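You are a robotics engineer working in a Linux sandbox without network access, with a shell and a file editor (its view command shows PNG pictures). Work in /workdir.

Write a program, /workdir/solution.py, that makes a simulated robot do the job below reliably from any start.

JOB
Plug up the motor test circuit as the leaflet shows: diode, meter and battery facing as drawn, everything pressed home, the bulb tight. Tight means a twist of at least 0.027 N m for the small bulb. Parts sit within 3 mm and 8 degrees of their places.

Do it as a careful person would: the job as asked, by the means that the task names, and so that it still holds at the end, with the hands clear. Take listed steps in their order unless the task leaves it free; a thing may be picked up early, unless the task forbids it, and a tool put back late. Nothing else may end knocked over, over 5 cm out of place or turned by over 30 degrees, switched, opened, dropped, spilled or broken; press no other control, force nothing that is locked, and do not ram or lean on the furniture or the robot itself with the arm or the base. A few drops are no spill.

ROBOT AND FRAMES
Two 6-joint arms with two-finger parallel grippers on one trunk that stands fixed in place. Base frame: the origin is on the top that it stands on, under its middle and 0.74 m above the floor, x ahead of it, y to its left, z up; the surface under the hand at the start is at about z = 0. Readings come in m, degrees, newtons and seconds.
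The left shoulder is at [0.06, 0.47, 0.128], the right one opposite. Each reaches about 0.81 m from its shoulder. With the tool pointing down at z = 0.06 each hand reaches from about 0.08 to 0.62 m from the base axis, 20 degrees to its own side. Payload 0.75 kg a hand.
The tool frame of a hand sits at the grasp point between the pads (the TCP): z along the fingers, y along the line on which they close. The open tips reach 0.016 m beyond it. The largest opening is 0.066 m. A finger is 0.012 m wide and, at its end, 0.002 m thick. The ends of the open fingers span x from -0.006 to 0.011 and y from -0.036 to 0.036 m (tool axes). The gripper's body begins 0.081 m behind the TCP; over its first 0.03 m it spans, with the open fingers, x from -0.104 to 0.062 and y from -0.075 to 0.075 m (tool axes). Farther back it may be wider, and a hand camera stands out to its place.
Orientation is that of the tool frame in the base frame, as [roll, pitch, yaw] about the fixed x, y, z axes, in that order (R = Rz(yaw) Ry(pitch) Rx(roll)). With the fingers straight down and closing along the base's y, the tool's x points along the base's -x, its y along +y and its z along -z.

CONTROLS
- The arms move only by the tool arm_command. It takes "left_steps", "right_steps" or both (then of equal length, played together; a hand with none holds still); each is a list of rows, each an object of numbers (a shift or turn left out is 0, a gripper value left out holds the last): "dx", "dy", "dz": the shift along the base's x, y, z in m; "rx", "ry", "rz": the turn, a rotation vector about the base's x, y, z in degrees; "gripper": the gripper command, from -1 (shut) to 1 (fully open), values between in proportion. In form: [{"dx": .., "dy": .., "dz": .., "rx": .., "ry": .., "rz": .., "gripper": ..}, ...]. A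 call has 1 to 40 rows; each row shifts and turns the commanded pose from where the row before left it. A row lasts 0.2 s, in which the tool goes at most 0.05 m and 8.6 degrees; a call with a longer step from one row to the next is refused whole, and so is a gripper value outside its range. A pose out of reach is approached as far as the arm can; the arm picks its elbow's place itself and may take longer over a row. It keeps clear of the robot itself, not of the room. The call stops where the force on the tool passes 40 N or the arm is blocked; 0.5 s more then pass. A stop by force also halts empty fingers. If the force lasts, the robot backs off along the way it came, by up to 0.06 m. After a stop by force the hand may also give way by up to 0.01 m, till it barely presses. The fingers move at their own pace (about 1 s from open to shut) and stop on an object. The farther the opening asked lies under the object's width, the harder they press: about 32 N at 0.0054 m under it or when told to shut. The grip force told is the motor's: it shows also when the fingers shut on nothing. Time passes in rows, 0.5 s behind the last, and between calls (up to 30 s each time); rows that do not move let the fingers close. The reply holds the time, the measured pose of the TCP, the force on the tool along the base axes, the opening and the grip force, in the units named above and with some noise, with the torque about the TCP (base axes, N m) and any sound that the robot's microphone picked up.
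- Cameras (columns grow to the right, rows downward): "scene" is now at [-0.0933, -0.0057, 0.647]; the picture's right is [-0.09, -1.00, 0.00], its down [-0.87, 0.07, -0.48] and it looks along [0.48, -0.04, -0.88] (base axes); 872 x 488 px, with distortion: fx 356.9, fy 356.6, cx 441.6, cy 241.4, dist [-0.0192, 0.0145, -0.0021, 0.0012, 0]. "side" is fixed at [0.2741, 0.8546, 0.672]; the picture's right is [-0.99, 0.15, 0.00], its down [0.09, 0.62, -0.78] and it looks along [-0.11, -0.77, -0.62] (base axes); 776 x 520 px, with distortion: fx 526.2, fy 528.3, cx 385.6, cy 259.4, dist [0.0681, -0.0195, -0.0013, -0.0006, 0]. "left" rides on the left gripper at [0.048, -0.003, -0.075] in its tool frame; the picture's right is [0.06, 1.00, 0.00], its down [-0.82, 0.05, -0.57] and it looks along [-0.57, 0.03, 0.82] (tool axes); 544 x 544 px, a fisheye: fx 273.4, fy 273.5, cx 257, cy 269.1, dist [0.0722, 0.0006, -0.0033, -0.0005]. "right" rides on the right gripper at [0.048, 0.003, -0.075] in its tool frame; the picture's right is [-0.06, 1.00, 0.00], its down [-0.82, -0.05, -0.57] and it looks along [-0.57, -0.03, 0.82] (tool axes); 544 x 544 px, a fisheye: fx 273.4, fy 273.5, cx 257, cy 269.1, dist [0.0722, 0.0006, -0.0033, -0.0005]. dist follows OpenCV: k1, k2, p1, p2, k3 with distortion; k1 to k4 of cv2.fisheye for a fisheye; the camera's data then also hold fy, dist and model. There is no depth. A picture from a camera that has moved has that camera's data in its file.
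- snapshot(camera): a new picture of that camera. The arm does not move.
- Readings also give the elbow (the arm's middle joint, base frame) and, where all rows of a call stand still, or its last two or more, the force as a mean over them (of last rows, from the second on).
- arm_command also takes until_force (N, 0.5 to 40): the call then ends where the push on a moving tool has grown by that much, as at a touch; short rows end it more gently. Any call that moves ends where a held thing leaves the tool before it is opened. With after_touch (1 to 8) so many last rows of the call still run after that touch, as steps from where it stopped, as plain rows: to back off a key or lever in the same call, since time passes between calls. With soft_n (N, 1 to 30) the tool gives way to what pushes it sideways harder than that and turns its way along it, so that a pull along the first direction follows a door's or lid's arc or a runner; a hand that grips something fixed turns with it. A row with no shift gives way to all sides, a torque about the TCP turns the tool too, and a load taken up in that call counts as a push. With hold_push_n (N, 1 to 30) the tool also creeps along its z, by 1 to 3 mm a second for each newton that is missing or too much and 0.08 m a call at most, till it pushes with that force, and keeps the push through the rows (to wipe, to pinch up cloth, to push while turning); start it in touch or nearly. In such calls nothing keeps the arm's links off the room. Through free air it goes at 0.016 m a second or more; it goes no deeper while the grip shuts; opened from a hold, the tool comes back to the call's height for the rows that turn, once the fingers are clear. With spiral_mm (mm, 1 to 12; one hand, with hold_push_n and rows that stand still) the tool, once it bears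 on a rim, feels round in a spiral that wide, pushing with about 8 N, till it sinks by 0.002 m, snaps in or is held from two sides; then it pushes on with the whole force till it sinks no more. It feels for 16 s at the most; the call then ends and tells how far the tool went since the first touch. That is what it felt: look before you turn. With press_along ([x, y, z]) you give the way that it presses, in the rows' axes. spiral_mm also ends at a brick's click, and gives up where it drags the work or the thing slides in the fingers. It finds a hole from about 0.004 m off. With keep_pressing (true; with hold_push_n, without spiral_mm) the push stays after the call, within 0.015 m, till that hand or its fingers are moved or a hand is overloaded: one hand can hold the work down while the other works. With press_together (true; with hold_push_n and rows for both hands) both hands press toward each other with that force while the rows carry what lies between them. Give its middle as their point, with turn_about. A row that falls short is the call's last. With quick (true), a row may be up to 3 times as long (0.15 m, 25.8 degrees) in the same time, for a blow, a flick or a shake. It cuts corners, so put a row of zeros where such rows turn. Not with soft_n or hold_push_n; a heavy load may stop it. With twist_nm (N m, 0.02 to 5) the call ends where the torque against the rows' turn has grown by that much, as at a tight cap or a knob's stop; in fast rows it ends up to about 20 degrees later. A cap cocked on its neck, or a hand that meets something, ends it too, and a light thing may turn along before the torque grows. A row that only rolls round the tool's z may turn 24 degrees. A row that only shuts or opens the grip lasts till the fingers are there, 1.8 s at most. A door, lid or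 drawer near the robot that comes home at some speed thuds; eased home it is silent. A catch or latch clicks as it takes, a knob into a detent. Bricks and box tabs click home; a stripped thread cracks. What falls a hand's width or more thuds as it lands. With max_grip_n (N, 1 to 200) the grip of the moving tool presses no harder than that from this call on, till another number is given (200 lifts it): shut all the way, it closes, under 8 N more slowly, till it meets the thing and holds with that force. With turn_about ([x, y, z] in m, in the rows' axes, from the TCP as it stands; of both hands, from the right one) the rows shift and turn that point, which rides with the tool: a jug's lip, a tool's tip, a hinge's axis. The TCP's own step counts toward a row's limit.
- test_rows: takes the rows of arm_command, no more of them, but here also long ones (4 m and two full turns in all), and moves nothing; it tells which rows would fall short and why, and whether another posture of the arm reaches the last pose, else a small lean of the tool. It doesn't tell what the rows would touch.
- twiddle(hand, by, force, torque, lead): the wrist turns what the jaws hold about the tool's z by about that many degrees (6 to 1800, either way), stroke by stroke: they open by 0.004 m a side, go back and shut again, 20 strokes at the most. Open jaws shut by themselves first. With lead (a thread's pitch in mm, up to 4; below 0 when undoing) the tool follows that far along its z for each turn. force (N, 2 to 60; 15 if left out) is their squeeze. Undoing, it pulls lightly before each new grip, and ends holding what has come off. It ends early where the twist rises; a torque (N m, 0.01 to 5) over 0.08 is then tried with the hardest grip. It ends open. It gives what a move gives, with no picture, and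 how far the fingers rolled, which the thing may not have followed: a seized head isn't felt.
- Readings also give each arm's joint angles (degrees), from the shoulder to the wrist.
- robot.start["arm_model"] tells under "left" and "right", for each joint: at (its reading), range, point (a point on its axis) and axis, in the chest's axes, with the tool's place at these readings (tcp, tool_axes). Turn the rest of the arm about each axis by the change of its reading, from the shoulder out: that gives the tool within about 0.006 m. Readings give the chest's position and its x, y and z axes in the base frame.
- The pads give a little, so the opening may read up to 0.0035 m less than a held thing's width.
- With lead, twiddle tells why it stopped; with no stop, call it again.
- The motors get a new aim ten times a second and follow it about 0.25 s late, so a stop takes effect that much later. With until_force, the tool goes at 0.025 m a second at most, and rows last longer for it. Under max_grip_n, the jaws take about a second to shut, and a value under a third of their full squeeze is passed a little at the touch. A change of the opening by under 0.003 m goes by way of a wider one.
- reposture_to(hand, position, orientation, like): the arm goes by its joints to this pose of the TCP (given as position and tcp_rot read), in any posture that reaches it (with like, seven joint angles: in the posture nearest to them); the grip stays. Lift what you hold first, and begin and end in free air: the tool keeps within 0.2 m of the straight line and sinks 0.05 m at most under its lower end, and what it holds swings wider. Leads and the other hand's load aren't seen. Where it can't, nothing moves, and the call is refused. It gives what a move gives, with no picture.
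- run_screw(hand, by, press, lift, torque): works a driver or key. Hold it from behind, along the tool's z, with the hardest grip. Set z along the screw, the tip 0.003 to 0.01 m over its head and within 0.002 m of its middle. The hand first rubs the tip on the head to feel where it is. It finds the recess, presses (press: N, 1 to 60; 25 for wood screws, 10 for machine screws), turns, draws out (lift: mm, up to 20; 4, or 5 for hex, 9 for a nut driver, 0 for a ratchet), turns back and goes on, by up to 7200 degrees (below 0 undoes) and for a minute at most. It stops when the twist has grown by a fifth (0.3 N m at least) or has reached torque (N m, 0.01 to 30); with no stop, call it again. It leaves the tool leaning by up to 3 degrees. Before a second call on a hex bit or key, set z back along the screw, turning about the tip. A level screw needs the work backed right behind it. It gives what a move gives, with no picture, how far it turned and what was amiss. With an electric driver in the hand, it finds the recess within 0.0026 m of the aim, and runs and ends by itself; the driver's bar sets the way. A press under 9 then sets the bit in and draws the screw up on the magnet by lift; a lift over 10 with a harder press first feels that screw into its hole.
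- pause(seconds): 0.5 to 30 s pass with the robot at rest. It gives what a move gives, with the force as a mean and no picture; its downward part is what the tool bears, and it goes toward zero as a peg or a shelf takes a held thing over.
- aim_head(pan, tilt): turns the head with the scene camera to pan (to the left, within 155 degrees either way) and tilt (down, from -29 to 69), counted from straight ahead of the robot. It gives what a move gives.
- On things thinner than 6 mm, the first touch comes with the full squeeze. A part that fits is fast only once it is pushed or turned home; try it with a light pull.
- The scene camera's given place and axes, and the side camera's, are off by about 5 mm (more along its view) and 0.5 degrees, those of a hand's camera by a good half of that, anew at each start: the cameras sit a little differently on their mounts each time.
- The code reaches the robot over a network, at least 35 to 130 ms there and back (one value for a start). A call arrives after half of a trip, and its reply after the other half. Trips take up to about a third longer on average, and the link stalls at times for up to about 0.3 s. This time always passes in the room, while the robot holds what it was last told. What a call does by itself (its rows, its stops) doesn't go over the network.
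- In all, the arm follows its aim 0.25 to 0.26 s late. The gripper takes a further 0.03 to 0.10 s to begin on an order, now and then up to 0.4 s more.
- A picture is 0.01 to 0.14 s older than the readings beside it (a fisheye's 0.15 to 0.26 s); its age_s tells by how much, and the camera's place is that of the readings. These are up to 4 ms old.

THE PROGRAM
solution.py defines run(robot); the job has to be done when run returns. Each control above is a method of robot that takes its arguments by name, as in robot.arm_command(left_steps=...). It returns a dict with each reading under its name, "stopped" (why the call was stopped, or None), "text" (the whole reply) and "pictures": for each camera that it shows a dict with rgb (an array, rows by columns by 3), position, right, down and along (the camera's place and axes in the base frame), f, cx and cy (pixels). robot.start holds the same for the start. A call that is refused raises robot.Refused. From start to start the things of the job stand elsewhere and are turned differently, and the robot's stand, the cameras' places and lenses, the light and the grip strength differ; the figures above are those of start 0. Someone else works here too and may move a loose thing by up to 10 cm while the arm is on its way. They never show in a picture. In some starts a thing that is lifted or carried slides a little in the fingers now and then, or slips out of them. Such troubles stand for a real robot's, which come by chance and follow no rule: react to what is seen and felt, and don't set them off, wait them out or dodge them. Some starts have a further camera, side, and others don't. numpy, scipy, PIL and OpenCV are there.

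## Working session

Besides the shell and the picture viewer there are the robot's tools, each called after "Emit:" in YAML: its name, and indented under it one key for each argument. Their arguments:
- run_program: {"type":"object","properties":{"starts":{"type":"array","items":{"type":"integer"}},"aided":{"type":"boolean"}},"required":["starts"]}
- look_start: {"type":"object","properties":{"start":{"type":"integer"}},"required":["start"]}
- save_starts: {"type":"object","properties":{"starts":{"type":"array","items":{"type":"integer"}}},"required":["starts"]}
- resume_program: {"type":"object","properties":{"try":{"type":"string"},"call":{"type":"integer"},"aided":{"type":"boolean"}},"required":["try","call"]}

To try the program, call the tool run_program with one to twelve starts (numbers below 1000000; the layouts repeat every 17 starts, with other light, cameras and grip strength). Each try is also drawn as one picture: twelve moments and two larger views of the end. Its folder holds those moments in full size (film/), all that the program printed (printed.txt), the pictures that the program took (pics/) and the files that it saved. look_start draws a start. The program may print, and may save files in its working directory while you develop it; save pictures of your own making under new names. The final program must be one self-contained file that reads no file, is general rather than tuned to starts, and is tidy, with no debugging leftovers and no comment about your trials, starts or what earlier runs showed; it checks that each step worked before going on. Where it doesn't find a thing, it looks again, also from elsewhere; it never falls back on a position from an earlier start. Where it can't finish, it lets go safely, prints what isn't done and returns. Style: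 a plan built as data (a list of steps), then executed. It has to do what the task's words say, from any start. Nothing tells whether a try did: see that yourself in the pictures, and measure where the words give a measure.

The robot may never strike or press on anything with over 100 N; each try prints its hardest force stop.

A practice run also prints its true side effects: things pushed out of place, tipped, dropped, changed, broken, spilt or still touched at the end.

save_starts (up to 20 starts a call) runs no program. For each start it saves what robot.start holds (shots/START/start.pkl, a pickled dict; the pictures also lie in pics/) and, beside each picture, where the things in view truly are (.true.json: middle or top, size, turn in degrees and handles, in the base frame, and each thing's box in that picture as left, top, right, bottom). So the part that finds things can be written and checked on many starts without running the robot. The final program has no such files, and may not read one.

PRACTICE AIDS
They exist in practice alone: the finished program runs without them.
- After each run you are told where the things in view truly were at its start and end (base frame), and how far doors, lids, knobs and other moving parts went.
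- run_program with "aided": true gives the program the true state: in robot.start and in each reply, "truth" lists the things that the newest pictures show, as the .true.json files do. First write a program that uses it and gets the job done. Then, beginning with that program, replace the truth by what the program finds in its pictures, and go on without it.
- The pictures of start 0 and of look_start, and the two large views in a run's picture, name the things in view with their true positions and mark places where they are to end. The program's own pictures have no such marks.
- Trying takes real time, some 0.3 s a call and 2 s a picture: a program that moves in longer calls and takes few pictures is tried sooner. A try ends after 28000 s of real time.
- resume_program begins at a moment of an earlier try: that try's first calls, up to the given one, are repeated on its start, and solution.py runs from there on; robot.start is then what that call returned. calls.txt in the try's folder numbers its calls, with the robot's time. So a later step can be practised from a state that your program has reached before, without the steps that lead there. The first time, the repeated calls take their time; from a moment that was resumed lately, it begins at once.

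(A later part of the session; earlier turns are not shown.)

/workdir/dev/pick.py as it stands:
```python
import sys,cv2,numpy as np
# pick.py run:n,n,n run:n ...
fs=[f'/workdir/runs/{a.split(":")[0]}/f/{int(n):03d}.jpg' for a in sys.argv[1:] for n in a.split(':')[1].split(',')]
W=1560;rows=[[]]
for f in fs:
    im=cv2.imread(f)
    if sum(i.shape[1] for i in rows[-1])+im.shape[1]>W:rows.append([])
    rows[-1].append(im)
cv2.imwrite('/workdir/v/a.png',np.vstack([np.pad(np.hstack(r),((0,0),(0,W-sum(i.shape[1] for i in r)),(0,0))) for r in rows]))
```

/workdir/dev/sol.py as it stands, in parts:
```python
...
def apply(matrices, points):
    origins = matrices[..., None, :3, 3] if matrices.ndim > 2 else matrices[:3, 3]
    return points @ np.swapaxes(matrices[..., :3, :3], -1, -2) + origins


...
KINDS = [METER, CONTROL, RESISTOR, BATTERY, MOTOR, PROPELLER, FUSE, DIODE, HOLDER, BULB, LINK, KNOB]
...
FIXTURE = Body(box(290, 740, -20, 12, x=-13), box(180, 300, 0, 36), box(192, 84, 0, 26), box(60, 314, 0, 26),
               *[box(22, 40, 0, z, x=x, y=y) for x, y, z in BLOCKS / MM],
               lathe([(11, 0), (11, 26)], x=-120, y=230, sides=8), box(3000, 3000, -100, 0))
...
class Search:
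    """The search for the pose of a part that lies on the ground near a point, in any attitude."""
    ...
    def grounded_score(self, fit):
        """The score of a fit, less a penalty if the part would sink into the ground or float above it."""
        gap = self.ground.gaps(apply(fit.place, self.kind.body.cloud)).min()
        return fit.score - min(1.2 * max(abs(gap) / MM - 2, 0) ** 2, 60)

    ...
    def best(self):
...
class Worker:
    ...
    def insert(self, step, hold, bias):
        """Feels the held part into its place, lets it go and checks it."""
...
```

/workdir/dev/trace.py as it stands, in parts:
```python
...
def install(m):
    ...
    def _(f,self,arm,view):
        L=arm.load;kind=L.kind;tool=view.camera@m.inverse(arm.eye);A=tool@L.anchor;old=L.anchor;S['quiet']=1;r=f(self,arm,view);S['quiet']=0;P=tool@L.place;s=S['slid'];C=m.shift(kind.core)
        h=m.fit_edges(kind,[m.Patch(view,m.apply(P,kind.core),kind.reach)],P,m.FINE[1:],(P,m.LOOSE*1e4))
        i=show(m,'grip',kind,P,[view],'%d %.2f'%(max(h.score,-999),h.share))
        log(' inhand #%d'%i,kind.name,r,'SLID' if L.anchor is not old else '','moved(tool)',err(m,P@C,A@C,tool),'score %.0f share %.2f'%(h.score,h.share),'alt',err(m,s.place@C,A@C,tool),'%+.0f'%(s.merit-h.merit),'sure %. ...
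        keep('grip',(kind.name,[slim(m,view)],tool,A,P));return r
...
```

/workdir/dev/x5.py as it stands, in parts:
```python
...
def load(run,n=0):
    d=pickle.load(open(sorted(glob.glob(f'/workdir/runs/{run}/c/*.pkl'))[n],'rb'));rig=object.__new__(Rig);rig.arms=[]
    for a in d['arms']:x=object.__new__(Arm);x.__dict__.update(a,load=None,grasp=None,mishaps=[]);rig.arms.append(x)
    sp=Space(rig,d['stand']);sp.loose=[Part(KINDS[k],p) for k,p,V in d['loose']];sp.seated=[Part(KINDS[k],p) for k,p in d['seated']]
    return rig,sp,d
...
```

View /workdir/v/a.png

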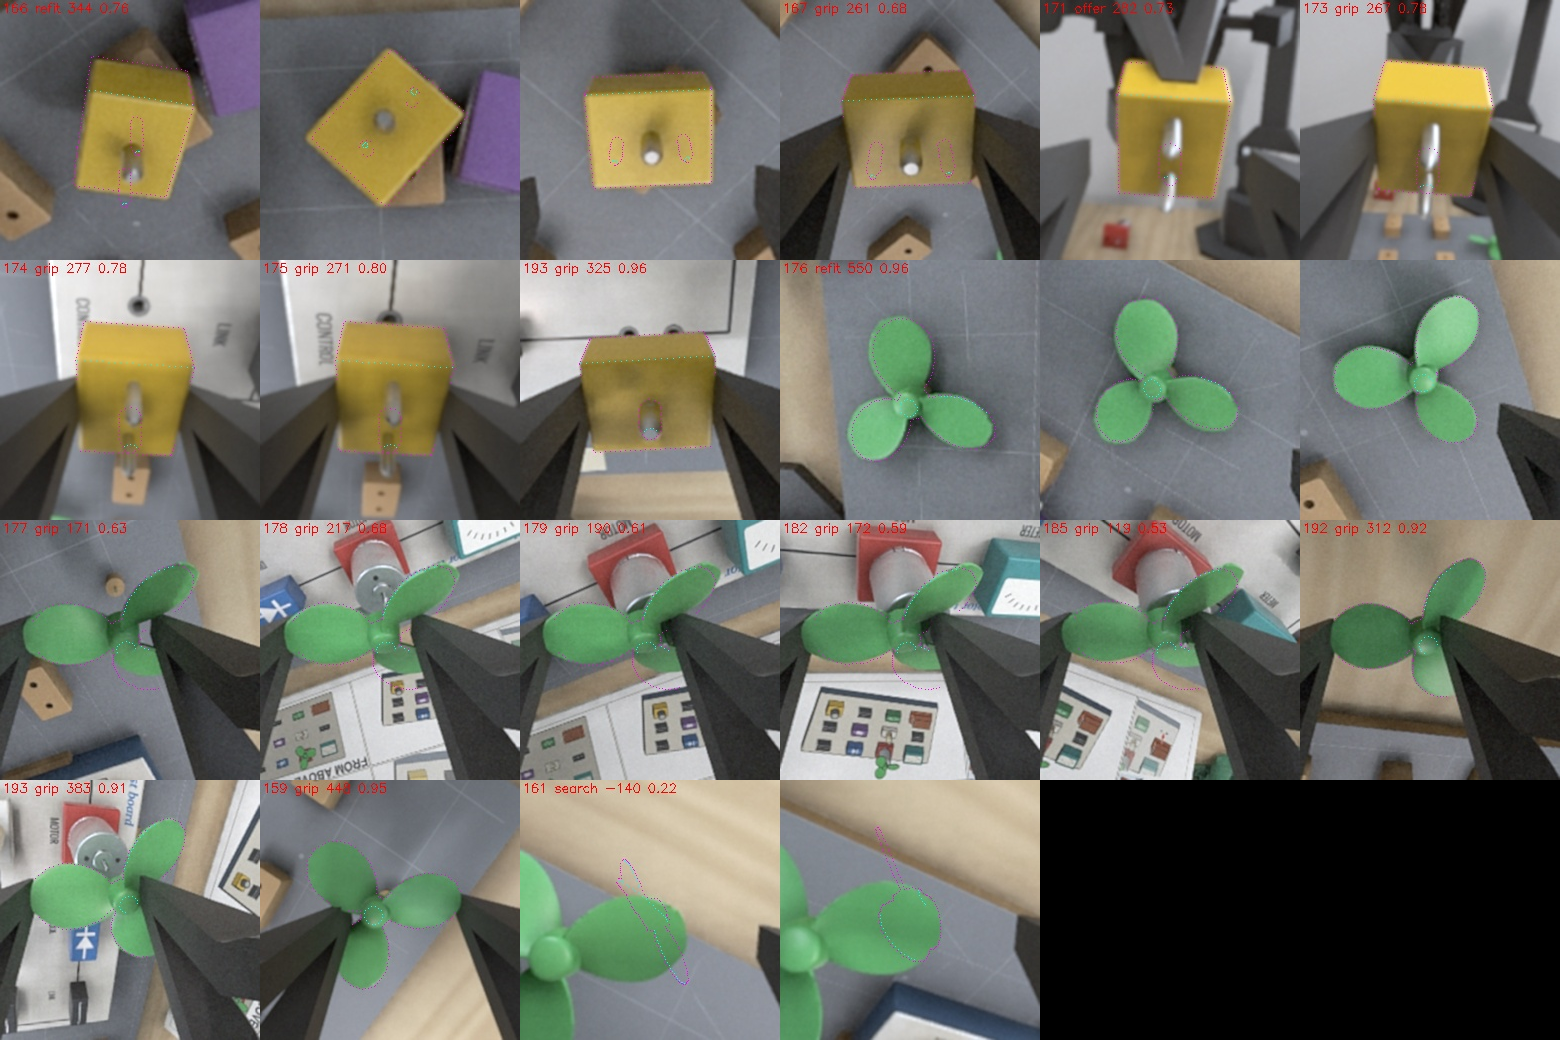

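```bash
cd /workdir/runs; for d in 02[2-8]_start*; do [ -f $d/trace.txt ] || continue; awk '/===== set_in propeller/,/===== set_in batt/' $d/trace.txt > /tmp/p.txt; [ -s /tmp/p.txt ] || continue; echo $d $(grep -m1 route /tmp/p.txt | sed 's/.*cost//' | cut -c1-22) $(grep -m1 "shut" /tmp/p.txt | awk '{print $7}') $(grep -m1 inhand /tmp/p.txt | sed 's/.*propeller//; s/moved(tool)//; s/alt.*//') "|" $(grep "bear" /tmp/p.txt | head -4 | sed -E 's/.*bear [a-z]* ([0-9]*) \{.*\} ([a-z-]*) went.*/\1\2/' | tr '\n' ' ') SB $(grep -c SETBACK /tmp/p.txt); done
```

```text
022_start12 2.1 r/w49/l14/c1.5+0. 44.9 True [ 0.1 -1.4 -1.2] [-0.5 -0.6 -0.5] score 435 share 0.94 | 15snap 15snap SB 1
022_start13 2.1 r/w49/l14/c1.5+0. 44.4 | SB 10
022_start14 2.1 r/w49/l14/c1.5+0. 45.2 True [ 0.4 -1.3 -0.8] [-0.4 -0.2 -0.3] score 422 share 0.92 | 15snap SB 0
022_start16 2.2 r/w49/l14/c1.5+0. 45.0 True [ 0.4 -1.3 -0.7] [ 0.1 -0.4 -0.1] score 399 share 0.91 | 2- 15snap SB 5
022_start5 2.0 r/w49/l14/c1.5+0. 44.6 True [ 0. -1.5 -1. ] [-0.7 -0.8 0.3] score 440 share 0.94 | 2- 15snap SB 8
022_start8 1.3 r/w49/l0/c0.0+0.6 48.2 True [-0.4 -0.4 -1. ] [-1.2 0.3 3.1] score 399 share 0.91 | 15snap SB 0
022_start9 2.3 r/w49/l14/c1.5+0. 45.1 True [ 0.2 -1.3 -0.7] [-0.6 -0.5 -0.4] score 430 share 0.94 | 15- 22snap SB 0
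023_start19 0.8 r/w49/l0/c0.0+0.7 46.7 True [ 0.1 0.5 -0.4] [-0.7 2.8 1.3] score 374 share 0.92 | 15snap SB 0
023_start20 1.7 r/w49/l14/c0.5+0. 45.1 True [ 0. -1.3 -0.6] [-0.4 -0.5 -0.8] score 443 share 0.94 | 15snap SB 0
023_start22 1.6 r/w49/l15/c0.5+0. 45.5 True [ 0.1 -1.2 -1.1] [-0.7 -0.8 -2.7] score 439 share 0.94 | 15snap SB 0
023_start23 1.7 r/w49/l14/c0.5+0. 45.3 True [ 0.1 -1.2 -0.8] [-0.9 -0.8 0.4] score 436 share 0.95 | 15snap SB 0
023_start24 1.8 r/w49/l14/c0.5+0. 44.5 True [ 0.9 -1.1 -0.4] [ 3.1 -0.8 -9.1] score 450 share 0.95 | 15snap SB 0
023_start26 1.9 r/w49/l14/c0.5+0. 45.1 True [ 0.1 -1.3 -0.3] [-0.6 -0.5 -0.4] score 448 share 0.94 | 15- 15snap 1- SB 1
023_start27 1.1 r/w49/l0/c0.0+1.0 47.9 True [-0. -0.3 -0.9] [-1.8 1.1 1.4] score 407 share 0.93 | 15snap 1- 22snap SB 0
023_start28 1.8 r/w49/l14/c0.5+0. 44.8 True [ 0.4 -1.3 -0.6] [-0.1 -0.3 -1.6] score 416 share 0.94 | 15snap SB 0
023_start30 1.7 r/w49/l14/c0.5+0. 45.2 True [ 0.1 -1.2 -0.5] [-0.5 -0.6 0.3] score 443 share 0.94 | 15snap 1- SB 0
023_start31 1.8 r/w49/l14/c0.5+0. 45.1 True [-0.2 -1.3 -0.8] [-0.6 -0.4 -2.5] score 448 share 0.94 | 15snap 1- SB 0
023_start32 0.9 r/w49/l1/c0.0+0.4 46.4 True [ 0.5 -0.7 -1.1] [-0.6 -2. 1. ] score 415 share 0.92 | 15- 22snap SB 0
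023_start33 1.8 r/w49/l14/c0.5+0. 45.1 True [ 0.1 -1.3 -0.7] [-0.8 -0.5 -0.9] score 443 share 0.95 | 15snap 1- SB 0
025_start34 1.7 r/w49/l14/c0.5+0. 45.1 True [-0.2 -1.4 -0.3] [-1.5 -0.4 -0.9] score 426 share 0.93 | 2snap 15- SB 0
025_start35 1.5 r/w49/l15/c0.5+0. 48.4 True [ 0.5 -0.5 -1.1] [-4.4 2. 7.3] score 488 share 0.95 | 2- 15- 2snap 15- SB 1
025_start36 0.7 r/w49/l0/c0.0+0.7 46.6 True [-0.4 0.5 -0.4] [-0.5 2.7 0.1] score 382 share 0.91 | 2- 15snap 22snap SB 1
025_start37 1.7 r/w49/l14/c0.5+0. 45.4 True [ 0. -1.3 -0.7] [-0.8 -0.3 -0.5] score 444 share 0.94 | 2- 15snap SB 0
025_start38 0.9 r/w49/l0/c0.0+0.9 48.0 True [-0. -0.2 -0.9] [-1.6 0.7 5. ] score 409 share 0.93 | 2- 2- 15snap SB 1
025_start41 1.8 r/w49/l14/c0.5+0. 45.1 True [ 0.2 -1.2 -0.5] [ 0.8 -0.1 -5.5] score 418 share 0.93 | 2snap 15- SB 0
025_start43 1.9 r/w49/l14/c0.5+0. 45.4 True [-0.2 -1.2 -0.4] [-0.3 -0.4 -0.6] score 450 share 0.93 | 2snap 15- SB 0
025_start44 1.1 r/w49/l0/c0.0+1.1 46.5 True [-0.4 0.5 -0.5] [3. 2.5 0.5] score 368 share 0.89 | 2- 15snap SB 0
025_start47 1.7 r/w49/l15/c0.5+0. 45.4 True [-0.1 -1.3 -1.2] [-0.9 -0.9 -0.6] score 446 share 0.95 | 2- 15snap SB 0
025_start49 0.9 r/w49/l0/c0.0+0.4 46.6 True [-0.1 -0.4 -0.8] [-0.4 -1. 2.8] score 411 share 0.92 | 2- 15snap SB 0
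025_start50 1.8 r/w49/l14/c0.5+0. 45.1 True [-0.1 -1.3 -1. ] [-1.6 -0.5 0.8] score 444 share 0.94 | 2- 15snap SB 0
026_start34 1.6 r/w49/l14/c0.5+0. 45.3 True [-0. -1.1 -1.8] [-1.3 -0.1 -0.8] score 448 share 0.94 | 2- 15snap SB 0
026_start35 1.5 r/w49/l15/c0.5+0. 49.3 True [ 0.5 -0.8 -1. ] [-1.3 0.2 5.1] score 500 share 0.96 | 2- 15snap SB 0
026_start44 1.1 r/w49/l0/c0.0+1.0 46.9 True [-0.3 0.6 -0.9] [-0.8 3.1 2.3] score 376 share 0.89 | 2- 15snap SB 0
026_start47 1.7 r/w49/l15/c0.5+0. 45.4 True [ 0.6 -1.1 -1.2] [-0.1 -0.1 -1.5] score 410 share 0.93 | 2- 15snap SB 0
028_start55 1.0 r/w49/l0/c0.0+0.9 46.6 True [-0. 0.4 -0.7] [0.2 1.5 3. ] score 386 share 0.91 | 2- 15snap SB 0
028_start56 1.6 r/w49/l15/c0.5+0. 45.8 True [-0. -1. -1.8] [-1.7 -1.5 -1. ] score 439 share 0.94 | 2- 2- 2- 2- SB 11
028_start57 1.7 r/w49/l14/c0.5+0. 45.8 True [-0.5 -1.1 -1.7] [-0.5 -0.3 -1. ] score 452 share 0.94 | 2snap 15- SB 0
028_start58 1.8 r/w49/l15/c0.5+0. 45.2 True [ 0.6 -1. -0.6] [ 2. -0.9 -7.4] score 449 share 0.95 | 2- 2- 2- 2- SB 8
028_start59 0.7 r/w49/l0/c0.0+0.6 46.5 True SLID [-1.3 0.8 -1.7] [-0.3 11.4 -0.5] score 341 share 0.90 | 2- 15snap SB 0
028_start60 1.9 r/w49/l14/c0.5+0. 45.1 True [ 0.2 -1.3 -1.6] [-1.2 -1. 0.4] score 449 share 0.95 | 2snap 15- SB 0
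028_start61 1.2 r/w49/l0/c0.0+1.1 44.6 True SLID [-5.2 1.6 1.3] [1.3 7.7 6.4] score 172 share 0.63 | 2- 15- 2- 15- SB 4
028_start62 1.8 r/w49/l14/c0.5+0. 45.2 True [-0.1 -1.2 -0.2] [-0.4 -0.2 -1.3] score 439 share 0.95 | 2- 15snap SB 0
028_start63 1.8 r/w49/l14/c0.5+0. 45.1 True [ 0. -1.3 -0.6] [-0.7 -0.5 -1. ] score 410 share 0.94 | 2- 15snap SB 0
028_start64 1.7 r/w49/l14/c0.5+0. 45.5 True [-0. -1.1 -1.8] [-0.3 -0.5 -0.7] score 433 share 0.95 | 2- 15snap SB 0
028_start66 0.9 r/w49/l0/c0.0+0.4 46.7 True [-0.4 -0.4 -0.8] [-0.9 -0.3 3.6] score 418 share 0.93 | 2snap 15- SB 0
028_start67 1.8 r/w49/l14/c0.5+0. 45.4 True [-0.2 -1.2 -0.8] [-0.3 -0.6 -1. ] score 438 share 0.95 | 2snap 15- SB 0
```

```bash
cd /workdir/runs; for s in 55 60; do awk '/===== set_in bulb 1/,/===== press_home/' 028_start$s/trace.txt | cut -c1-190 | grep -B12 -A2 "SETBACK"; echo; done; awk '/===== set_in knob/,/===== set_in motor/' 028_start58/trace.txt | cut -c1-190 | grep -B12 -A2 SETBACK
```

```text
430 761.0  inhand #106 bulb True  moved(tool) [-1.2  0.2  0.1] [ 0.7 -0.2 -0. ] score 76 share 0.92 alt [-1.2  0.2  0.2] [ 0.8 -0.8  0. ] +12 sure 0
431 762.2   spread left 28.2 -> 27.9 moved [ 0.6  0.9 -3.5] [-0.1  0.   0.1]
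432 764.0   glide left 55 err [ 0.8 -1.6 -2.5] [-0.3  0.  -0.1] dq [-0.06, 0.25, 0.03, 0.14, -0.54, -0.18]
433 764.0   registered 4 [-0.2  0.1 -0.1]
433 764.0  refit #107 bulb moved [-0.  -0.5  0.5] [ 1.   0.1 -0.6] score 88 share 0.86
433 764.0  TRUTH board [0.291, -0.05, 0.024] -90.0 link(0,108 z22 t0 y-90) meter(56,107 z22 t0 y-90) holder(0,35 z22 t1 y-90) link(56,-108 z22 t0 y-90) diode(56,-37 z22 t0 y-90) link(-56,-36
433 764.0 ===== screw_tight bulb 1 1 cpu 112 wall 1470
434 772.5   follow left 1 q [ 65.  41.  50.  -1.  91. 162.] err [-0.   0.7 -4.8] [0.8 0.1 0. ]
435 773.3   spread left 28.2 -> 27.9 moved [ 0.  -0.  -0.2] [0. 0. 0.]
436 773.3   registered 3 [-0.7 -0.2 -0.5]
436 773.3  refit #108 bulb moved [ 0.  -0.7  1.9] [0.1 0.5 0.2] score 87 share 0.83
437 774.8   glide left 13 err [ 0.6 -1.4 10. ] [-0.7 -0.4  0.1] dq [0.03, -0.54, -0.96, -0.07, 0.64, 0.09]
437 774.8 SETBACK the left hand is held up
438 776.2   spread left 33.9 -> 34.0 moved [-0.7  0.7 -1.9] [0. 0. 0.]
439 776.9   glide left 5 err [-0.1  0.3 -3.3] [-0.2 -0.  -0.1] dq [-0.03, -0.27, 1.11, 0.06, -1.03, -0.11]

475 824.1   glide left 8 err [ 0.7 -0.6 -2.1] [-0.1  0.1  0.2] dq [-0.07, 0.25, -0.04, 0.12, -0.28, 0.08]
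476 824.9   glide left 1 err [-0.2  0.8 -0.3] [ 0.1  0.1 -0. ] dq [-0.05, -0.05, 0.15, 0.06, 0.03, -0.09]
477 826.4   shut left 18.0 -> 13.9 moved [-0.1  0.1 -0.2] [-0.1 -0.  -0. ]
478 835.6   bear left 1.5 {'twist_nm': 0.06} - went [-0.8 -1.1 -2.3] [-0.7 -0.3 40.1] open 13.9 tool [-0.2 36.1 77.4]
478 835.6   wind 320 False Tz 0.03
479 837.0   spread left 28.2 -> 27.9 moved [-0.2  0.   0.1] [ 0.   0.1 -0. ]
480 838.6   glide left 40 err [ 2.1 -2.3  5.8] [-0.9 -0.7 -0. ] dq [-0.01, -0.32, -0.55, -0.14, -0.26, -0.01]
482 848.4   follow left 1 q [ 57.  33.  59.   0.  85. 162.] err [ 2.  -2.4 16.2] [-1.4 -1.1 -0.4]
483 849.1   spread left 28.2 -> 27.9 moved [-0.2  0.3  0.1] [-0.   0.   0.1]
484 849.1   registered 4 [-1.  -0.3 -0.5]
484 849.1  refit #121 bulb moved [-0.  -0.8 -3.1] [ 0.7 -0.3  0.1] score 67 share 0.79
485 851.1   glide left 34 err [ -0.3  -0.1 -16.5] [1.5 1.  0.4] dq [0.02, 2.06, -0.39, 0.06, 0.16, 0.43]
485 851.1 SETBACK the left hand is held up
486 852.5   spread left 33.9 -> 33.9 moved [-0.3  0.  -0.2] [0. 0. 0.]
487 854.2   glide left 51 err [ 0.9 -0.3  1.7] [ 0.1  0.  -0. ] dq [-0.05, 0.26, -0.77, -0.03, 0.6, -0.05]

635 1123.1  inhand #142 knob True  moved(tool) [-0.4  0.1 -0.4] [-0.2  0.8 -0. ] score 203 share 1.00 alt [-0.4  0.1 -0.4] [-0.3  1.4 -0. ] +3 sure 0
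636 1129.3   follow left 2 q [ 65.  50.  34.   9.  84. 157.] err [-1.1  0.6  1. ] [-0.2  0.   0.1]
637 1129.3   registered 3 [-0.3  0.1  0.3]
637 1129.3  inhand #143 knob True  moved(tool) [-0.6  0.2 -0.4] [-0.6  0.9 -0.1] score 129 share 0.99 alt [-0.7  0.2 -0.2] [-0.6  1.8 -0.1] -8 sure 0
638 1130.7   glide left 9 err [ 0.4 -0.7 -0.8] [-0.2  0.2  0.1] dq [-0.09, 0.17, -0.14, 0.25, -0.12, 0.04]
639 1131.9   glide left 7 err [-0.7 -0.2  0.8] [-0.1 -0.1  0.2] dq [0.1, -0.23, 0.3, -0.12, -0.22, 0.27]
640 1132.7   glide left 5 err [0.  0.3 2.1] [ 0.   0.  -0.3] dq [-0.04, 0.0, -0.41, 0.05, 0.47, -0.25]
641 1133.4   glide left 2 err [ 0.5  0.8 -3.6] [ 0.3 -0.1  0.1] dq [0.01, 0.05, 0.53, -0.23, -0.34, 0.1]
642 1134.2   glide left 4 err [-0.6 -0.7 -0.6] [-0.1  0.1 -0. ] dq [0.04, 0.09, -0.04, 0.11, -0.09, 0.03]
643 1136.3   bear left 2 {} - went [ 0.6 -2.1 -1.4] [-1.6 -0.8 -0.3] open 20.5 part z 67.8
644 1137.2   glide left 9 err [-0.6 -1.1  2.9] [-0.4 -0.   0.1] dq [0.06, -0.16, -0.17, 0.11, -0.06, 0.17]
645 1138.4   glide left 8 err [-0.3 -2.5 14.7] [-1.6 -0.7 -0.2] dq [0.11, -1.2, -0.28, 0.0, -0.24, -0.12]
645 1138.4 SETBACK the left hand is held up
646 1139.1   glide left 4 err [-0.3  1.6  5. ] [ 0.  -0.1 -0.1] dq [-0.02, -0.5, -0.03, -0.05, 0.51, -0.12]
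647 1139.1   registered 3 [-0.7 -0.3 -0.5]
```

```bash
cd /workdir/runs; grep -n "force on" 028_start59/trace.txt | cut -c1-250; n=$(grep -n "force on" 028_start59/trace.txt | head -1 | cut -d: -f1); sed -n "$((n-8)),$((n+8))p" 028_start59/trace.txt | cut -c1-200; echo; grep -B7 -A1 "SETBACK" 028_start59/trace.txt | cut -c1-200 | grep -v "spread\|registered"
```

```text
516:437 791.8    ! arm_command ['the left went: [0.0005, -0.0031, -0.0049]', 'stopped in row 1 (left hand): the force on the tool passed its limit at 40 N (the readings are from after the stop); the commanded pose is now the measured one']
430 775.3   follow left 2 q [ 58.  40.  58.  16.  56. -35.] err [ 0.7 -0.4  2.3] [ 0.2 -0.4  0.4]
431 775.3   registered 4 [-0.4  0.6  0.2]
431 775.3  inhand #123 diode True  moved(tool) [0.1 0.1 1.4] [ 1.3  0.3 -0.2] score 327 share 0.98 alt [0.1 0.1 1.4] [ 1.3  0.3 -0.2] -9 sure 1123
432 777.2   glide left 10 err [-1.7  1.3 -4.7] [ 0.3  0.3 -0. ] dq [0.06, 0.02, 0.77, 0.13, -0.35, -0.11]
433 778.0   glide left 4 err [0.1 0.1 2.5] [-0.3  0.2 -0.2] dq [-0.13, -0.18, -0.06, 0.43, 0.2, -0.37]
434 778.8   glide left 6 err [ 0.2 -1.1  0.8] [-0.2  0.1 -0.1] dq [-0.02, 0.18, -0.42, 0.2, 0.18, -0.13]
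435 779.7   glide left 1 err [ 0.4 -0.4 -1.2] [ 0.2 -0.3  0.2] dq [0.15, 0.1, 0.0, -0.58, -0.29, 0.49]
436 781.9   bear left 2 {} - went [-0.8  0.5 -5.5] [-0.8 -0.5  0.2] open 18.9 part z 45.0
437 791.8    ! arm_command ['the left went: [0.0005, -0.0031, -0.0049]', 'stopped in row 1 (left hand): the force on the tool passed its limit at 40 N (the readings are from after the stop); the comma
437 791.8   bear left 22 {'spiral_mm': 3.5} - went [ 0.3 -3.6 -8.6] [-1.2 -0.1 -0.3] open 19.2 part z 36.5
438 791.8  inhand #124 diode True SLID moved(tool) [ 0.3  0.1 -0.6] [ 2.1  9.3 -0.3] score 305 share 0.95 alt [ 0.3  0.1 -0.6] [ 2.1  9.3 -0.3] -1 sure 1183
439 793.2   spread left 33.0 -> 33.3 moved [ 0.1  0.1 -0. ] [-0.  -0.   0.1]
440 795.0   glide left 55 err [ 0.  -2.   8.7] [-0.9 -0.4 -0.1] dq [0.04, -0.56, -0.4, 0.24, 0.04, -0.13]
441 795.0   registered 3 [-0.4  0.5 -0.6]
441 795.0  refit #125 diode moved [-0.1 -2.1  1.5] [ 6.3 -0.1  0.1] score 416 share 0.98
441 795.0  refit #126 diode moved [ 0.  -0.5 -0.5] [-0.9  0.1 -0.1] score 297 share 0.82
442 799.6   follow left 1 q [ -8. -26. 105.  -0. 102.  -6.] err [ 2.3  1.1 -1.2] [-0.1  0.2 -0.1]

183 336.7   follow left 2 q [ 79.  -4. 128.  -1.  57. -96.] err [ 0.2 -0.5 -1.4] [-0.1 -0.1  0.1]
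184 336.7  refit #38 link moved [ 0.9 -0.2  1.2] [ 0.3 -0.6 -1. ] score 196 share 0.78
184 336.7  refit #39 link moved [ 0.9 -0.3  1.4] [-0.4 -1.2 -0.7] score 156 share 0.67
185 338.9   glide left 30 err [-0.   0.5 -0.4] [ 0.3 -0.1  0. ] dq [0.08, 0.16, -0.09, -0.17, 0.24, 0.19]
186 340.2   glide left 8 err [ 0.1 -0.2 -0.2] [-0.1 -0.1 -0.1] dq [0.05, 0.01, 0.04, -0.13, -0.15, 0.05]
187 341.0   glide left 4 err [ 0.3 -0.5  0.8] [-0.2  0.2 -0.2] dq [-0.18, -0.12, -0.06, 0.28, 0.01, -0.56]
188 342.2   shut left 200.0 -> 25.9 moved [ 0.   0.1 -0.1] [-0.   0.   0.2]
188 342.2 SETBACK the fingers missed it
--
229 412.1  inhand #54 link False  moved(tool) [0. 0. 0.] [-0. -0.  0.] score -3 share 0.43 alt [ 0.4 -1.  -2.4] [-1.8  4.2  1.8] +71 sure 0
230 416.8   follow left 1 q [ -8. -27. 106.  -0. 102.  -5.] err [ 0.9 -0.9 -0.6] [-0.2 -0.   0.1]
231 420.6   follow right 2 q [-10.   1. 114.  -0.  66. -12.] err [ 0.1 -0.   0. ] [ 0.3 -0.3 -0. ]
232 422.5   glide right 48 err [-0.1 -0.2  0.2] [-0.1  0.  -0. ] dq [0.01, -0.03, -0.01, -0.07, 0.03, 0.05]
233 425.5   bear right 2 {} - went [ 0.1 -0.2 -9.4] [-0.  0. -0.] open 12.9 part z 18.8
235 428.3   glide right 55 err [ 0.8 -0.2 -1.6] [-0.1 -0.1  0.1] dq [0.06, 0.19, 0.11, -0.11, -0.44, -0.01]
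235 428.3 SETBACK it is not in the hand as it was
--
389 701.0   follow left 1 q [ 80.   6.  97. -50.  30.   5.] err [-0.5 -0.3  0.7] [ 0.2 -0.2 -0. ]
390 701.0  inhand #102 diode True  moved(tool) [ 0.4 -0.1 -0.3] [ 0.3  1.5 -0. ] score 249 share 1.00 alt [ 0.5 -0.1  0. ] [0.5 3.1 0. ] -1 sure 354
392 706.1   follow right 1 q [ 37.   5.  92.  60.  88. -48.] err [-1.5  0.4  0.7] [-0.4 -0.1  0.1]
393 706.1  offered #103 diode moved [ 0.2 -1.4 -0.8] [6.1 0.  7.2] score 246 share 0.94
393 706.1  offered #104 diode moved [ 0.2 -1.6 -0.7] [6.5 0.  7.4] score 187 share 0.78
393 706.1  refit #105 diode moved [-0.1  0.1  0. ] [ 0.1 -0.   0.1] score 273 share 0.91
393 706.1 SETBACK it has turned in the fingers
```

```bash
cd /workdir/runs; n=$(grep -n "does not sit" 028_start66/trace.txt | head -1 | cut -d: -f1); sed -n "$((n-22)),$((n+42))p" 028_start66/trace.txt | cut -c1-200 | grep -v "glide\|registered\|follow"; echo;  awk '/===== set_in link/,/===== set_in diode/' 028_start67/trace.txt | grep "route\|search\|bear\|SETB" | cut -c1-170 | tail -32
```

```text
212 379.3  inhand #46 link True SLID moved(tool) [-6.2  0.5  6.9] [ 0.4 -8.3  0. ] score 188 share 0.99 alt [-6.2  0.5  6.9] [ 0.4 -8.3  0. ] +49 sure 0
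212 379.3  route link 1 820 cost 0.3 r/w32/l14/c0.0+0.0/g5.0 r/w32/l23/c0.0+0.3/g6.5
214 381.7  inhand #47 link True  moved(tool) [ 0.2  0.1 -0.3] [-0.1 -0.1  0. ] score 195 share 0.99 alt [ 0.3  0.  -0.7] [-0.1 -0.3  0. ] +8 sure 0
218 387.4   bear right 2 {} - went [ 0.4 -0.7 -5.3] [-0.  -0.   0.2] open 30.8 part z 46.6
219 404.8    ! arm_command ['the right went: [-0.0024, 0.0004, -0.0002]']
219 404.8   bear right 22 {'spiral_mm': 3.0} - went [-2.2  0.6 -4.7] [ 0.5  0.5 -1.1] open 30.8 part z 42.0
221 406.6  inhand #48 link True  moved(tool) [ 0.1  0.1 -0.3] [-0.1 -0.1  0. ] score 183 share 0.99 alt [ 0.2  0.1 -0.5] [-0.1 -0.2  0. ] -34 sure 0
222 408.7   spread right 44.8 -> 44.8 moved [0. 0. 0.] [-0.1  0.2  0.2]
224 410.5  refit #49 link moved [-1.6 -0.3 -0.4] [ 0.5 -1.2 -0.4] score -201 share 0.17
225 411.9   spread right 66.0 -> 65.8 moved [0. 0. 0.] [ 1.3 -0.7  0.8]
229 415.9  refit #50 link moved [1.  0.4 0.4] [ 2.5 -7.  -0.2] score -240 share 0.18
229 415.9 SETBACK it does not sit in its place
230 417.2   spread right 66.0 -> 65.8 moved [0. 0. 0.] [-0.8 -0.  -0. ]
234 421.9  search #51 link at [  20.2 -113.3   59.2] tilt 155 score -49 share 0.32 cpu 0.9
234 421.9  search #52 knob at [  10.9 -108.4   46.8] tilt 90 score -33 share 0.48 cpu 0.4
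234 421.9  leads link 20 (26,-106):270 (18,182):88 (-96,-266):55 (88,-280):37 (36,-214):31 (-146,-352):29 cpu 3.1
235 427.6   spread right 66.0 -> 65.8 moved [0. 0. 0.] [0.1 0.8 0.3]
239 431.5  search #53 link at [  30.9 -108.3   43.2] tilt 90 score 321 share 0.86 cpu 1.0
239 431.5  search #54 knob at [  31.2 -102.6   47. ] tilt 90 score 65 share 0.51 cpu 0.4
239 431.5  route link 94 818 cost 3.3 r/w32/l0/c0.5+0.0/g6.5 l/w14/l47/c0.2+0.0/g5.0 l/w14/l15/c0.2+0.2/g6.5
240 435.1   spread right 45.0 -> 44.8 moved [0. 0. 0.] [ 0.7 -1.2  0. ]
242 436.6  refit #55 link moved [-0.   0.4  0.2] [-0.2  0.   0.4] score 293 share 0.90
242 436.6  refit #56 link moved [-0.1  0.4  0.4] [0.7 0.4 0.3] score 295 share 0.87
246 441.9   shut right 200.0 -> 30.8 moved [0. 0. 0.] [-0.6 -0.2 -0.3]
248 443.9  inhand #57 link True  moved(tool) [-0.3 -0.4 -0.3] [-0.1  0.4 -0.6] score 269 share 0.94 alt [-0.3 -0.4 -0.4] [-0.1  2.3 -0.5] +19 sure 0
250 447.9  inhand #58 link True  moved(tool) [-0.4 -0.3  0. ] [ 0.1  0.2 -0.6] score 190 share 0.97 alt [-0.5 -0.2  0.3] [-0.  -4.  -0.6] -2 sure 0
251 449.2   spread left 24.0 -> 23.8 moved [ 0.   0.  -0.1] [-1.1 -0.1  0.4]
253 452.8  offered #59 link moved [-2.7 -2.   0.5] [-0.1 -0.4 -0.8] score 193 share 0.92
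253 452.8  refit #60 link moved [-0.   0.1  0. ] [-0.  -0.1 -0.1] score 209 share 0.88
255 455.1  offered #61 link moved [-2.  -1.1  0.4] [ 0.2 -0.5 -0.8] score 206 share 0.94
255 455.1  refit #62 link moved [-0.   0.2  0. ] [ 0.  -0.1 -0. ] score 229 share 0.92
259 460.2   shut left 200.0 -> 12.9 moved [-0.7 -0.4  0.9] [-0.9  0.4  0.2]
260 461.6   spread right 41.8 -> 41.8 moved [0.3 0.3 0. ] [-0.7  0.2  0.2]
262 463.6  inhand #63 link True  moved(tool) [ 0.6  0.3 -1.2] [-0.8  1.   0. ] score 171 share 0.96 alt [ 0.7  0.2 -1.4] [-0.7  1.9  0.1] -7 sure 0

127 236.5  route link 264 552 cost 4.1 l/w14/l30/c0.4+0.9/g6.5 r/w32/l59/c0.2+0.0/g5.0 r/w32/l0/c0.2+0.0/g6.5
161 298.0   bear right 2 {} - went [ 0.3  0.5 -4.2] [-0.  -0.2 -0. ] open 31.0 part z 46.6
162 301.9   bear right 22 {'spiral_mm': 3.0} snap went [  0.2  -0.6 -10.9] [ 0.7 -0.2 -0.2] open 31.0 part z 35.7
165 304.8  route link 100 702 cost 3.1 l/w32/l44/c0.5+1.4/g6.5 l/w32/l45/c0.5+1.2/g6.5
181 334.8   bear left 2 {} - went [-0.1 -0.5 -4.6] [ 0.1 -0.2 -0.1] open 31.0 part z 45.7
182 338.6   bear left 22 {'spiral_mm': 3.0} snap went [  1.2  -0.5 -10.1] [-0.6 -1.8 -0.2] open 31.0 part z 36.0
185 341.4  route link 83 658 cost 3.8 r/w32/l0/c0.5+0.1/g6.5 l/w14/l46/c0.2+0.0/g5.0 l/w14/l30/c0.2+0.5/g6.5
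216 401.7   bear left 2 {} - went [-1.4 -0.8 -7.2] [-1.  -0.5  0.1] open 12.8 part z 43.3
217 406.0   bear left 22 {'spiral_mm': 3.0} snap went [ 1.  -1.1 -6.7] [-1.4 -0.2  0. ] open 12.8 part z 36.9
220 408.7  route link 0 936 cost inf 
226 424.1   bear left 2 {} - went [-28.3 -13.   -4.5] [ 0.6 -0.4 -0.3] open 0.0 tool [-202.2  333.3   29.6]
227 425.8 SETBACK there was no good way to its place from where it lay
232 434.4  search #48 link at [-200.2  342.7    7.1] tilt 90 score 268 share 0.86 cpu 1.0
232 434.4  search #49 knob at [-198.1  346.9   10.8] tilt 90 score 35 share 0.54 cpu 0.4
232 434.4  route link 0 936 cost inf 
238 450.9   bear left 2 {} - went [26.6 13.8 -3.8] [-0.7  0.5 -0.3] open 0.0 tool [-170.2  350.8   30. ]
239 452.7 SETBACK there was no good way to its place from where it lay
244 461.4  search #50 link at [-172.3  354.8    7. ] tilt 90 score 190 share 0.85 cpu 1.2
244 461.4  search #51 knob at [-170.6  362.    10.8] tilt 90 score 66 share 0.56 cpu 0.4
244 461.4  route link 0 936 cost inf 
250 478.7   bear left 2 {} - went [-28.4 -12.1  -3.6] [ 0.5 -0.1 -0.2] open 0.0 tool [-195.   340.1   29.9]
251 480.6 SETBACK there was no good way to its place from where it lay
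256 490.1  search #52 link at [-201.4  343.2    7. ] tilt 90 score 218 share 0.84 cpu 1.0
256 490.1  search #53 knob at [-199.5  350.3   10.9] tilt 90 score 64 share 0.59 cpu 0.4
256 490.1  route link 0 936 cost inf 
268 515.1   bear left 2 {} - went [-0.2 -0.1 -7.9] [-0.  -0.   0.1] open 55.4 part z 17.4
270 517.9 SETBACK there was no good way to its place from where it lay
275 524.1  search #57 battery at [ 42.6 502.9  27.1] tilt 90 score -321 share 0.12 cpu 1.6
280 532.0  search #58 battery at [ 42.3 534.6  15.4] tilt 97 score 412 share 0.79 cpu 1.9
280 532.0  route link 13 936 cost 5.1 l/w32/l44/c0.5+3.4/g6.5 l/w32/l45/c0.5+1.2/g6.5
297 561.1   bear left 2 {} - went [-0.  -0.5 -5.4] [-0.1 -0.   0.1] open 31.0 part z 46.2
298 564.9   bear left 22 {'spiral_mm': 4.5} snap went [ -0.4  -0.3 -10.2] [-0.3 -1.5  0.1] open 31.0 part z 36.3
```

```bash
cd /workdir/dev; cat x5.py; cat > y1.py <<'E'
import os;os.environ['OPENBLAS_NUM_THREADS']='1'
import sys,pickle,glob,cv2,numpy as np,time
sys.path.insert(0,'/workdir/dev')
import sol;from sol import *
np.set_printoptions(suppress=True,linewidth=220,precision=1)
KN={k.name:k for k in KINDS}
def views(V):
    for v in V:
        if v.rgb.ndim!=3:v.rgb=cv2.imdecode(v.rgb,1)
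    return V
def get(run,n):
    f=glob.glob(f'/workdir/runs/{run}/d/{n:03d}_*.pkl')[0];d=list(pickle.load(open(f,'rb')));d[0]=KN[d[0]];views(d[1]);return d
if __name__=='__main__':
    old=sol.fit_edges
    for run,n in(('028_start64',48),('028_start66',2)):
        kind,V,point,place=get(run,n);s=Search(kind,V,point,FIXTURE)
        def fe(*a,**k):
            f=old(*a,**k);print('   ',apply(f.place,kind.core)*1000,(f.place[:3,2]*10).round(),(f.place[:3,0]*10).round(),'%.0f %.2f g %.0f'%(f.score,f.share,s.grounded_score(f)));return f
        sol.fit_edges=fe;b=s.best();print(run,point*1000,b.score)
E
python3 y1.py; python3 pick.py 028_start66:44,45,46,47,48,49 028_start59:50,51,52,53,54,37,39
```

```text
import os;os.environ['OPENBLAS_NUM_THREADS']='1'
import sys,pickle,glob,time
sys.path.insert(0,'/workdir/dev')
import sol,trace as tr
from sol import *
np.set_printoptions(suppress=True,linewidth=200,precision=1)
def load(run,n=0):
    d=pickle.load(open(sorted(glob.glob(f'/workdir/runs/{run}/c/*.pkl'))[n],'rb'));rig=object.__new__(Rig);rig.arms=[]
    for a in d['arms']:x=object.__new__(Arm);x.__dict__.update(a,load=None,grasp=None,mishaps=[]);rig.arms.append(x)
    sp=Space(rig,d['stand']);sp.loose=[Part(KINDS[k],p) for k,p,V in d['loose']];sp.seated=[Part(KINDS[k],p) for k,p in d['seated']]
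    return rig,sp,d
if __name__=='__main__':
    rig,sp,d=load('023_start33');arm=rig.arms[0];S=apply(arm.base,arm.shoulder);print(S*1000)
    sp.loose=[]
    for kind in(LINK,BULB):
      for r in(.105,.115,.125,.135,.15):
        out=[]
        for yaw in range(0,360,30):
            R=about(Z,yaw*DEG)@about(X,np.pi/2);P=R.copy();P[:3,3]=np.r_[S[:2]+r*np.array([.92,-.39]),0]-R[:3,:3]@kind.core*[1,1,0];P[2,3]=-apply(R,kind.body.corners)[:,2].min()
            p=Part(kind,P);ob=sp.obstacles()
            h=bench_holds([arm],grasps_of(kind),[P],ob);t=bench_holds([arm],touches_of(p),[P],ob)
            out.append('%4.1f/%3.1f'%(h[0].worth if h else np.inf,t[0].cost if t else np.inf))
        print(kind.name,r,*out)
    [-186.   363.8   16.9] [-10.  -0.   0.] [ -0.   0. -10.] -151 0.22 g -151
    [-185.5  363.4   25.8] [ 0. -0. 10.] [10. -1. -0.] -192 0.21 g -192
    [-186.   363.6   15.5] [-9.  4.  0.] [ -0.   0. -10.] -135 0.17 g -135
    [-185.   361.8   24. ] [-0. -0. 10.] [ 8. -6.  0.] -206 0.14 g -206
    [-185.3  362.7   25.5] [ 1. -1. 10.] [-9. -3.  0.] -151 0.24 g -151
    [-185.9  363.9   16.6] [ 8. -6.  0.] [  0.   0. -10.] -163 0.11 g -163
    [-177.2  372.6   13.2] [ -1. -10.   0.] [ 9. -0.  4.] -43 0.56 g -43
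    [-180.3  364.7   22.9] [-10.  -1.  -2.] [-1. -3.  9.] -60 0.35 g -61
    [-179.9  365.6   23.3] [-3.  7.  6.] [ 3. -5.  8.] -71 0.36 g -71
    [-179.4  368.4   23.2] [ 1. -9. -4.] [ 3. -4.  9.] -73 0.36 g -74
    [-179.8  367.4   22.9] [-5. -3.  8.] [ 9. -1.  5.] -131 0.30 g -131
    [-179.9  368.1   21.5] [ 5.  2. -8.] [9. 0. 5.] -84 0.32 g -85
    [-175.9  372.    16.8] [ 5.  0. -9.] [ 9. -1.  5.] -13 0.50 g -13
    [-173.8  375.9   13.3] [ 1. 10.  0.] [ 9. -1.  4.] 80 0.63 g 80
    [-175.4  372.3   16.3] [-4.  0.  9.] [ 9. -0.  4.] -63 0.42 g -123
    [-178.7  372.3   10.7] [ 9. -0.  3.] [ 1. 10. -2.] -119 0.31 g -119
    [-173.8  375.9   13.3] [ 1. 10.  0.] [-9.  1. -4.] 77 0.63 g 77
    [-178.5  372.7    9.4] [-9.  0. -3.] [ -0. -10.   1.] -61 0.41 g -62
    [-176.  376.    9.] [ -0. -10.  -1.] [-5. -0.  9.] -131 0.25 g -188
    [-176.  376.    9.] [ -0. -10.  -1.] [ 5.  0. -9.] -125 0.25 g -182
028_start64 [-197.8  351.7   12. ] 80.00872998220272
    [  28.  -322.    37.2] [-0. -0. 10.] [-7. -7. -0.] 342 0.93 g 282
    [  28.  -322.    37.3] [  0.   0. -10.] [-7. -7. -0.] 319 0.76 g 300
    [  30.8 -323.    22.9] [ 5. -5. -7.] [-7. -7. -0.] 64 0.37 g 4
    [  23.3 -322.6   37.2] [-0. -0. 10.] [-7.  7. -0.] 110 0.44 g 50
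    [  23.9 -324.8   32.1] [4. 5. 7.] [-7.  7. -1.] 65 0.39 g 5
    [  29.5 -323.6   29.8] [-5. -5.  7.] [ 7. -7. -0.] 43 0.33 g -17
    [  27.2 -323.2   34.3] [  1.   2. -10.] [7. 7. 2.] 239 0.70 g 214
    [  28.  -322.    37.4] [-0. -0. 10.] [-7. -7. -0.] 335 0.91 g 275
    [  26.4 -323.8   38.8] [ 4.  5. -7.] [6. 5. 7.] 163 0.48 g 108
    [  27.4 -323.1   38.6] [ -1.  -0. -10.] [-7. -7.  1.] 258 0.65 g 213
    [  28.  -322.    37.3] [-0. -0. 10.] [7. 7. 0.] 332 0.93 g 272
    [  25.9 -324.1   41.2] [-5. -5.  7.] [5. 5. 7.] 202 0.65 g 176
    [  28.9 -320.8   32.3] [ 7. -7. -0.] [-7. -7. -2.] 35 0.39 g -25
    [  28.  -322.    37.2] [-0. -0. 10.] [-7. -7. -0.] 341 0.93 g 281
    [  29.1 -321.    29.7] [-7.  7.  0.] [-7. -7. -1.] 43 0.41 g -17
    [  26.5 -322.6   37.4] [-7. -7.  2.] [ 2.  2. 10.] 103 0.39 g 43
    [  28.  -322.    37.2] [-0. -0. 10.] [7. 7. 0.] 335 0.93 g 275
    [  26.3 -322.8   37.4] [ 7.  7. -2.] [ -2.  -2. -10.] 93 0.39 g 33
    [  28.1 -321.8   37.7] [  2.   2. -10.] [-7.  7.  0.] 92 0.37 g 84
    [  28.1 -321.8   37.7] [  2.   2. -10.] [ 7. -7. -0.] 85 0.37 g 78
    [  28.1 -322.3   36.3] [ 0. -0. 10.] [7. 7. 0.] 339 0.93 g 279
    [  28.1 -322.3   36.3] [ 0. -0. 10.] [7. 7. 0.] 340 0.93 g 280
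    [  28.1 -322.3   36.3] [ 0. -0. 10.] [-7. -7. -0.] 347 0.93 g 287
    [  28.1 -322.3   36.3] [ 0. -0. 10.] [-7. -7. -0.] 347 0.93 g 287
    [  28.1 -322.3   36.3] [ 0. -0. 10.] [-7. -7. -0.] 346 0.93 g 286
    [  28.2 -322.6   34.9] [ -0.   0. -10.] [-7. -7. -0.] 310 0.78 g 291
028_start66 [  26. -324.   26.] 311.43324981492515
```

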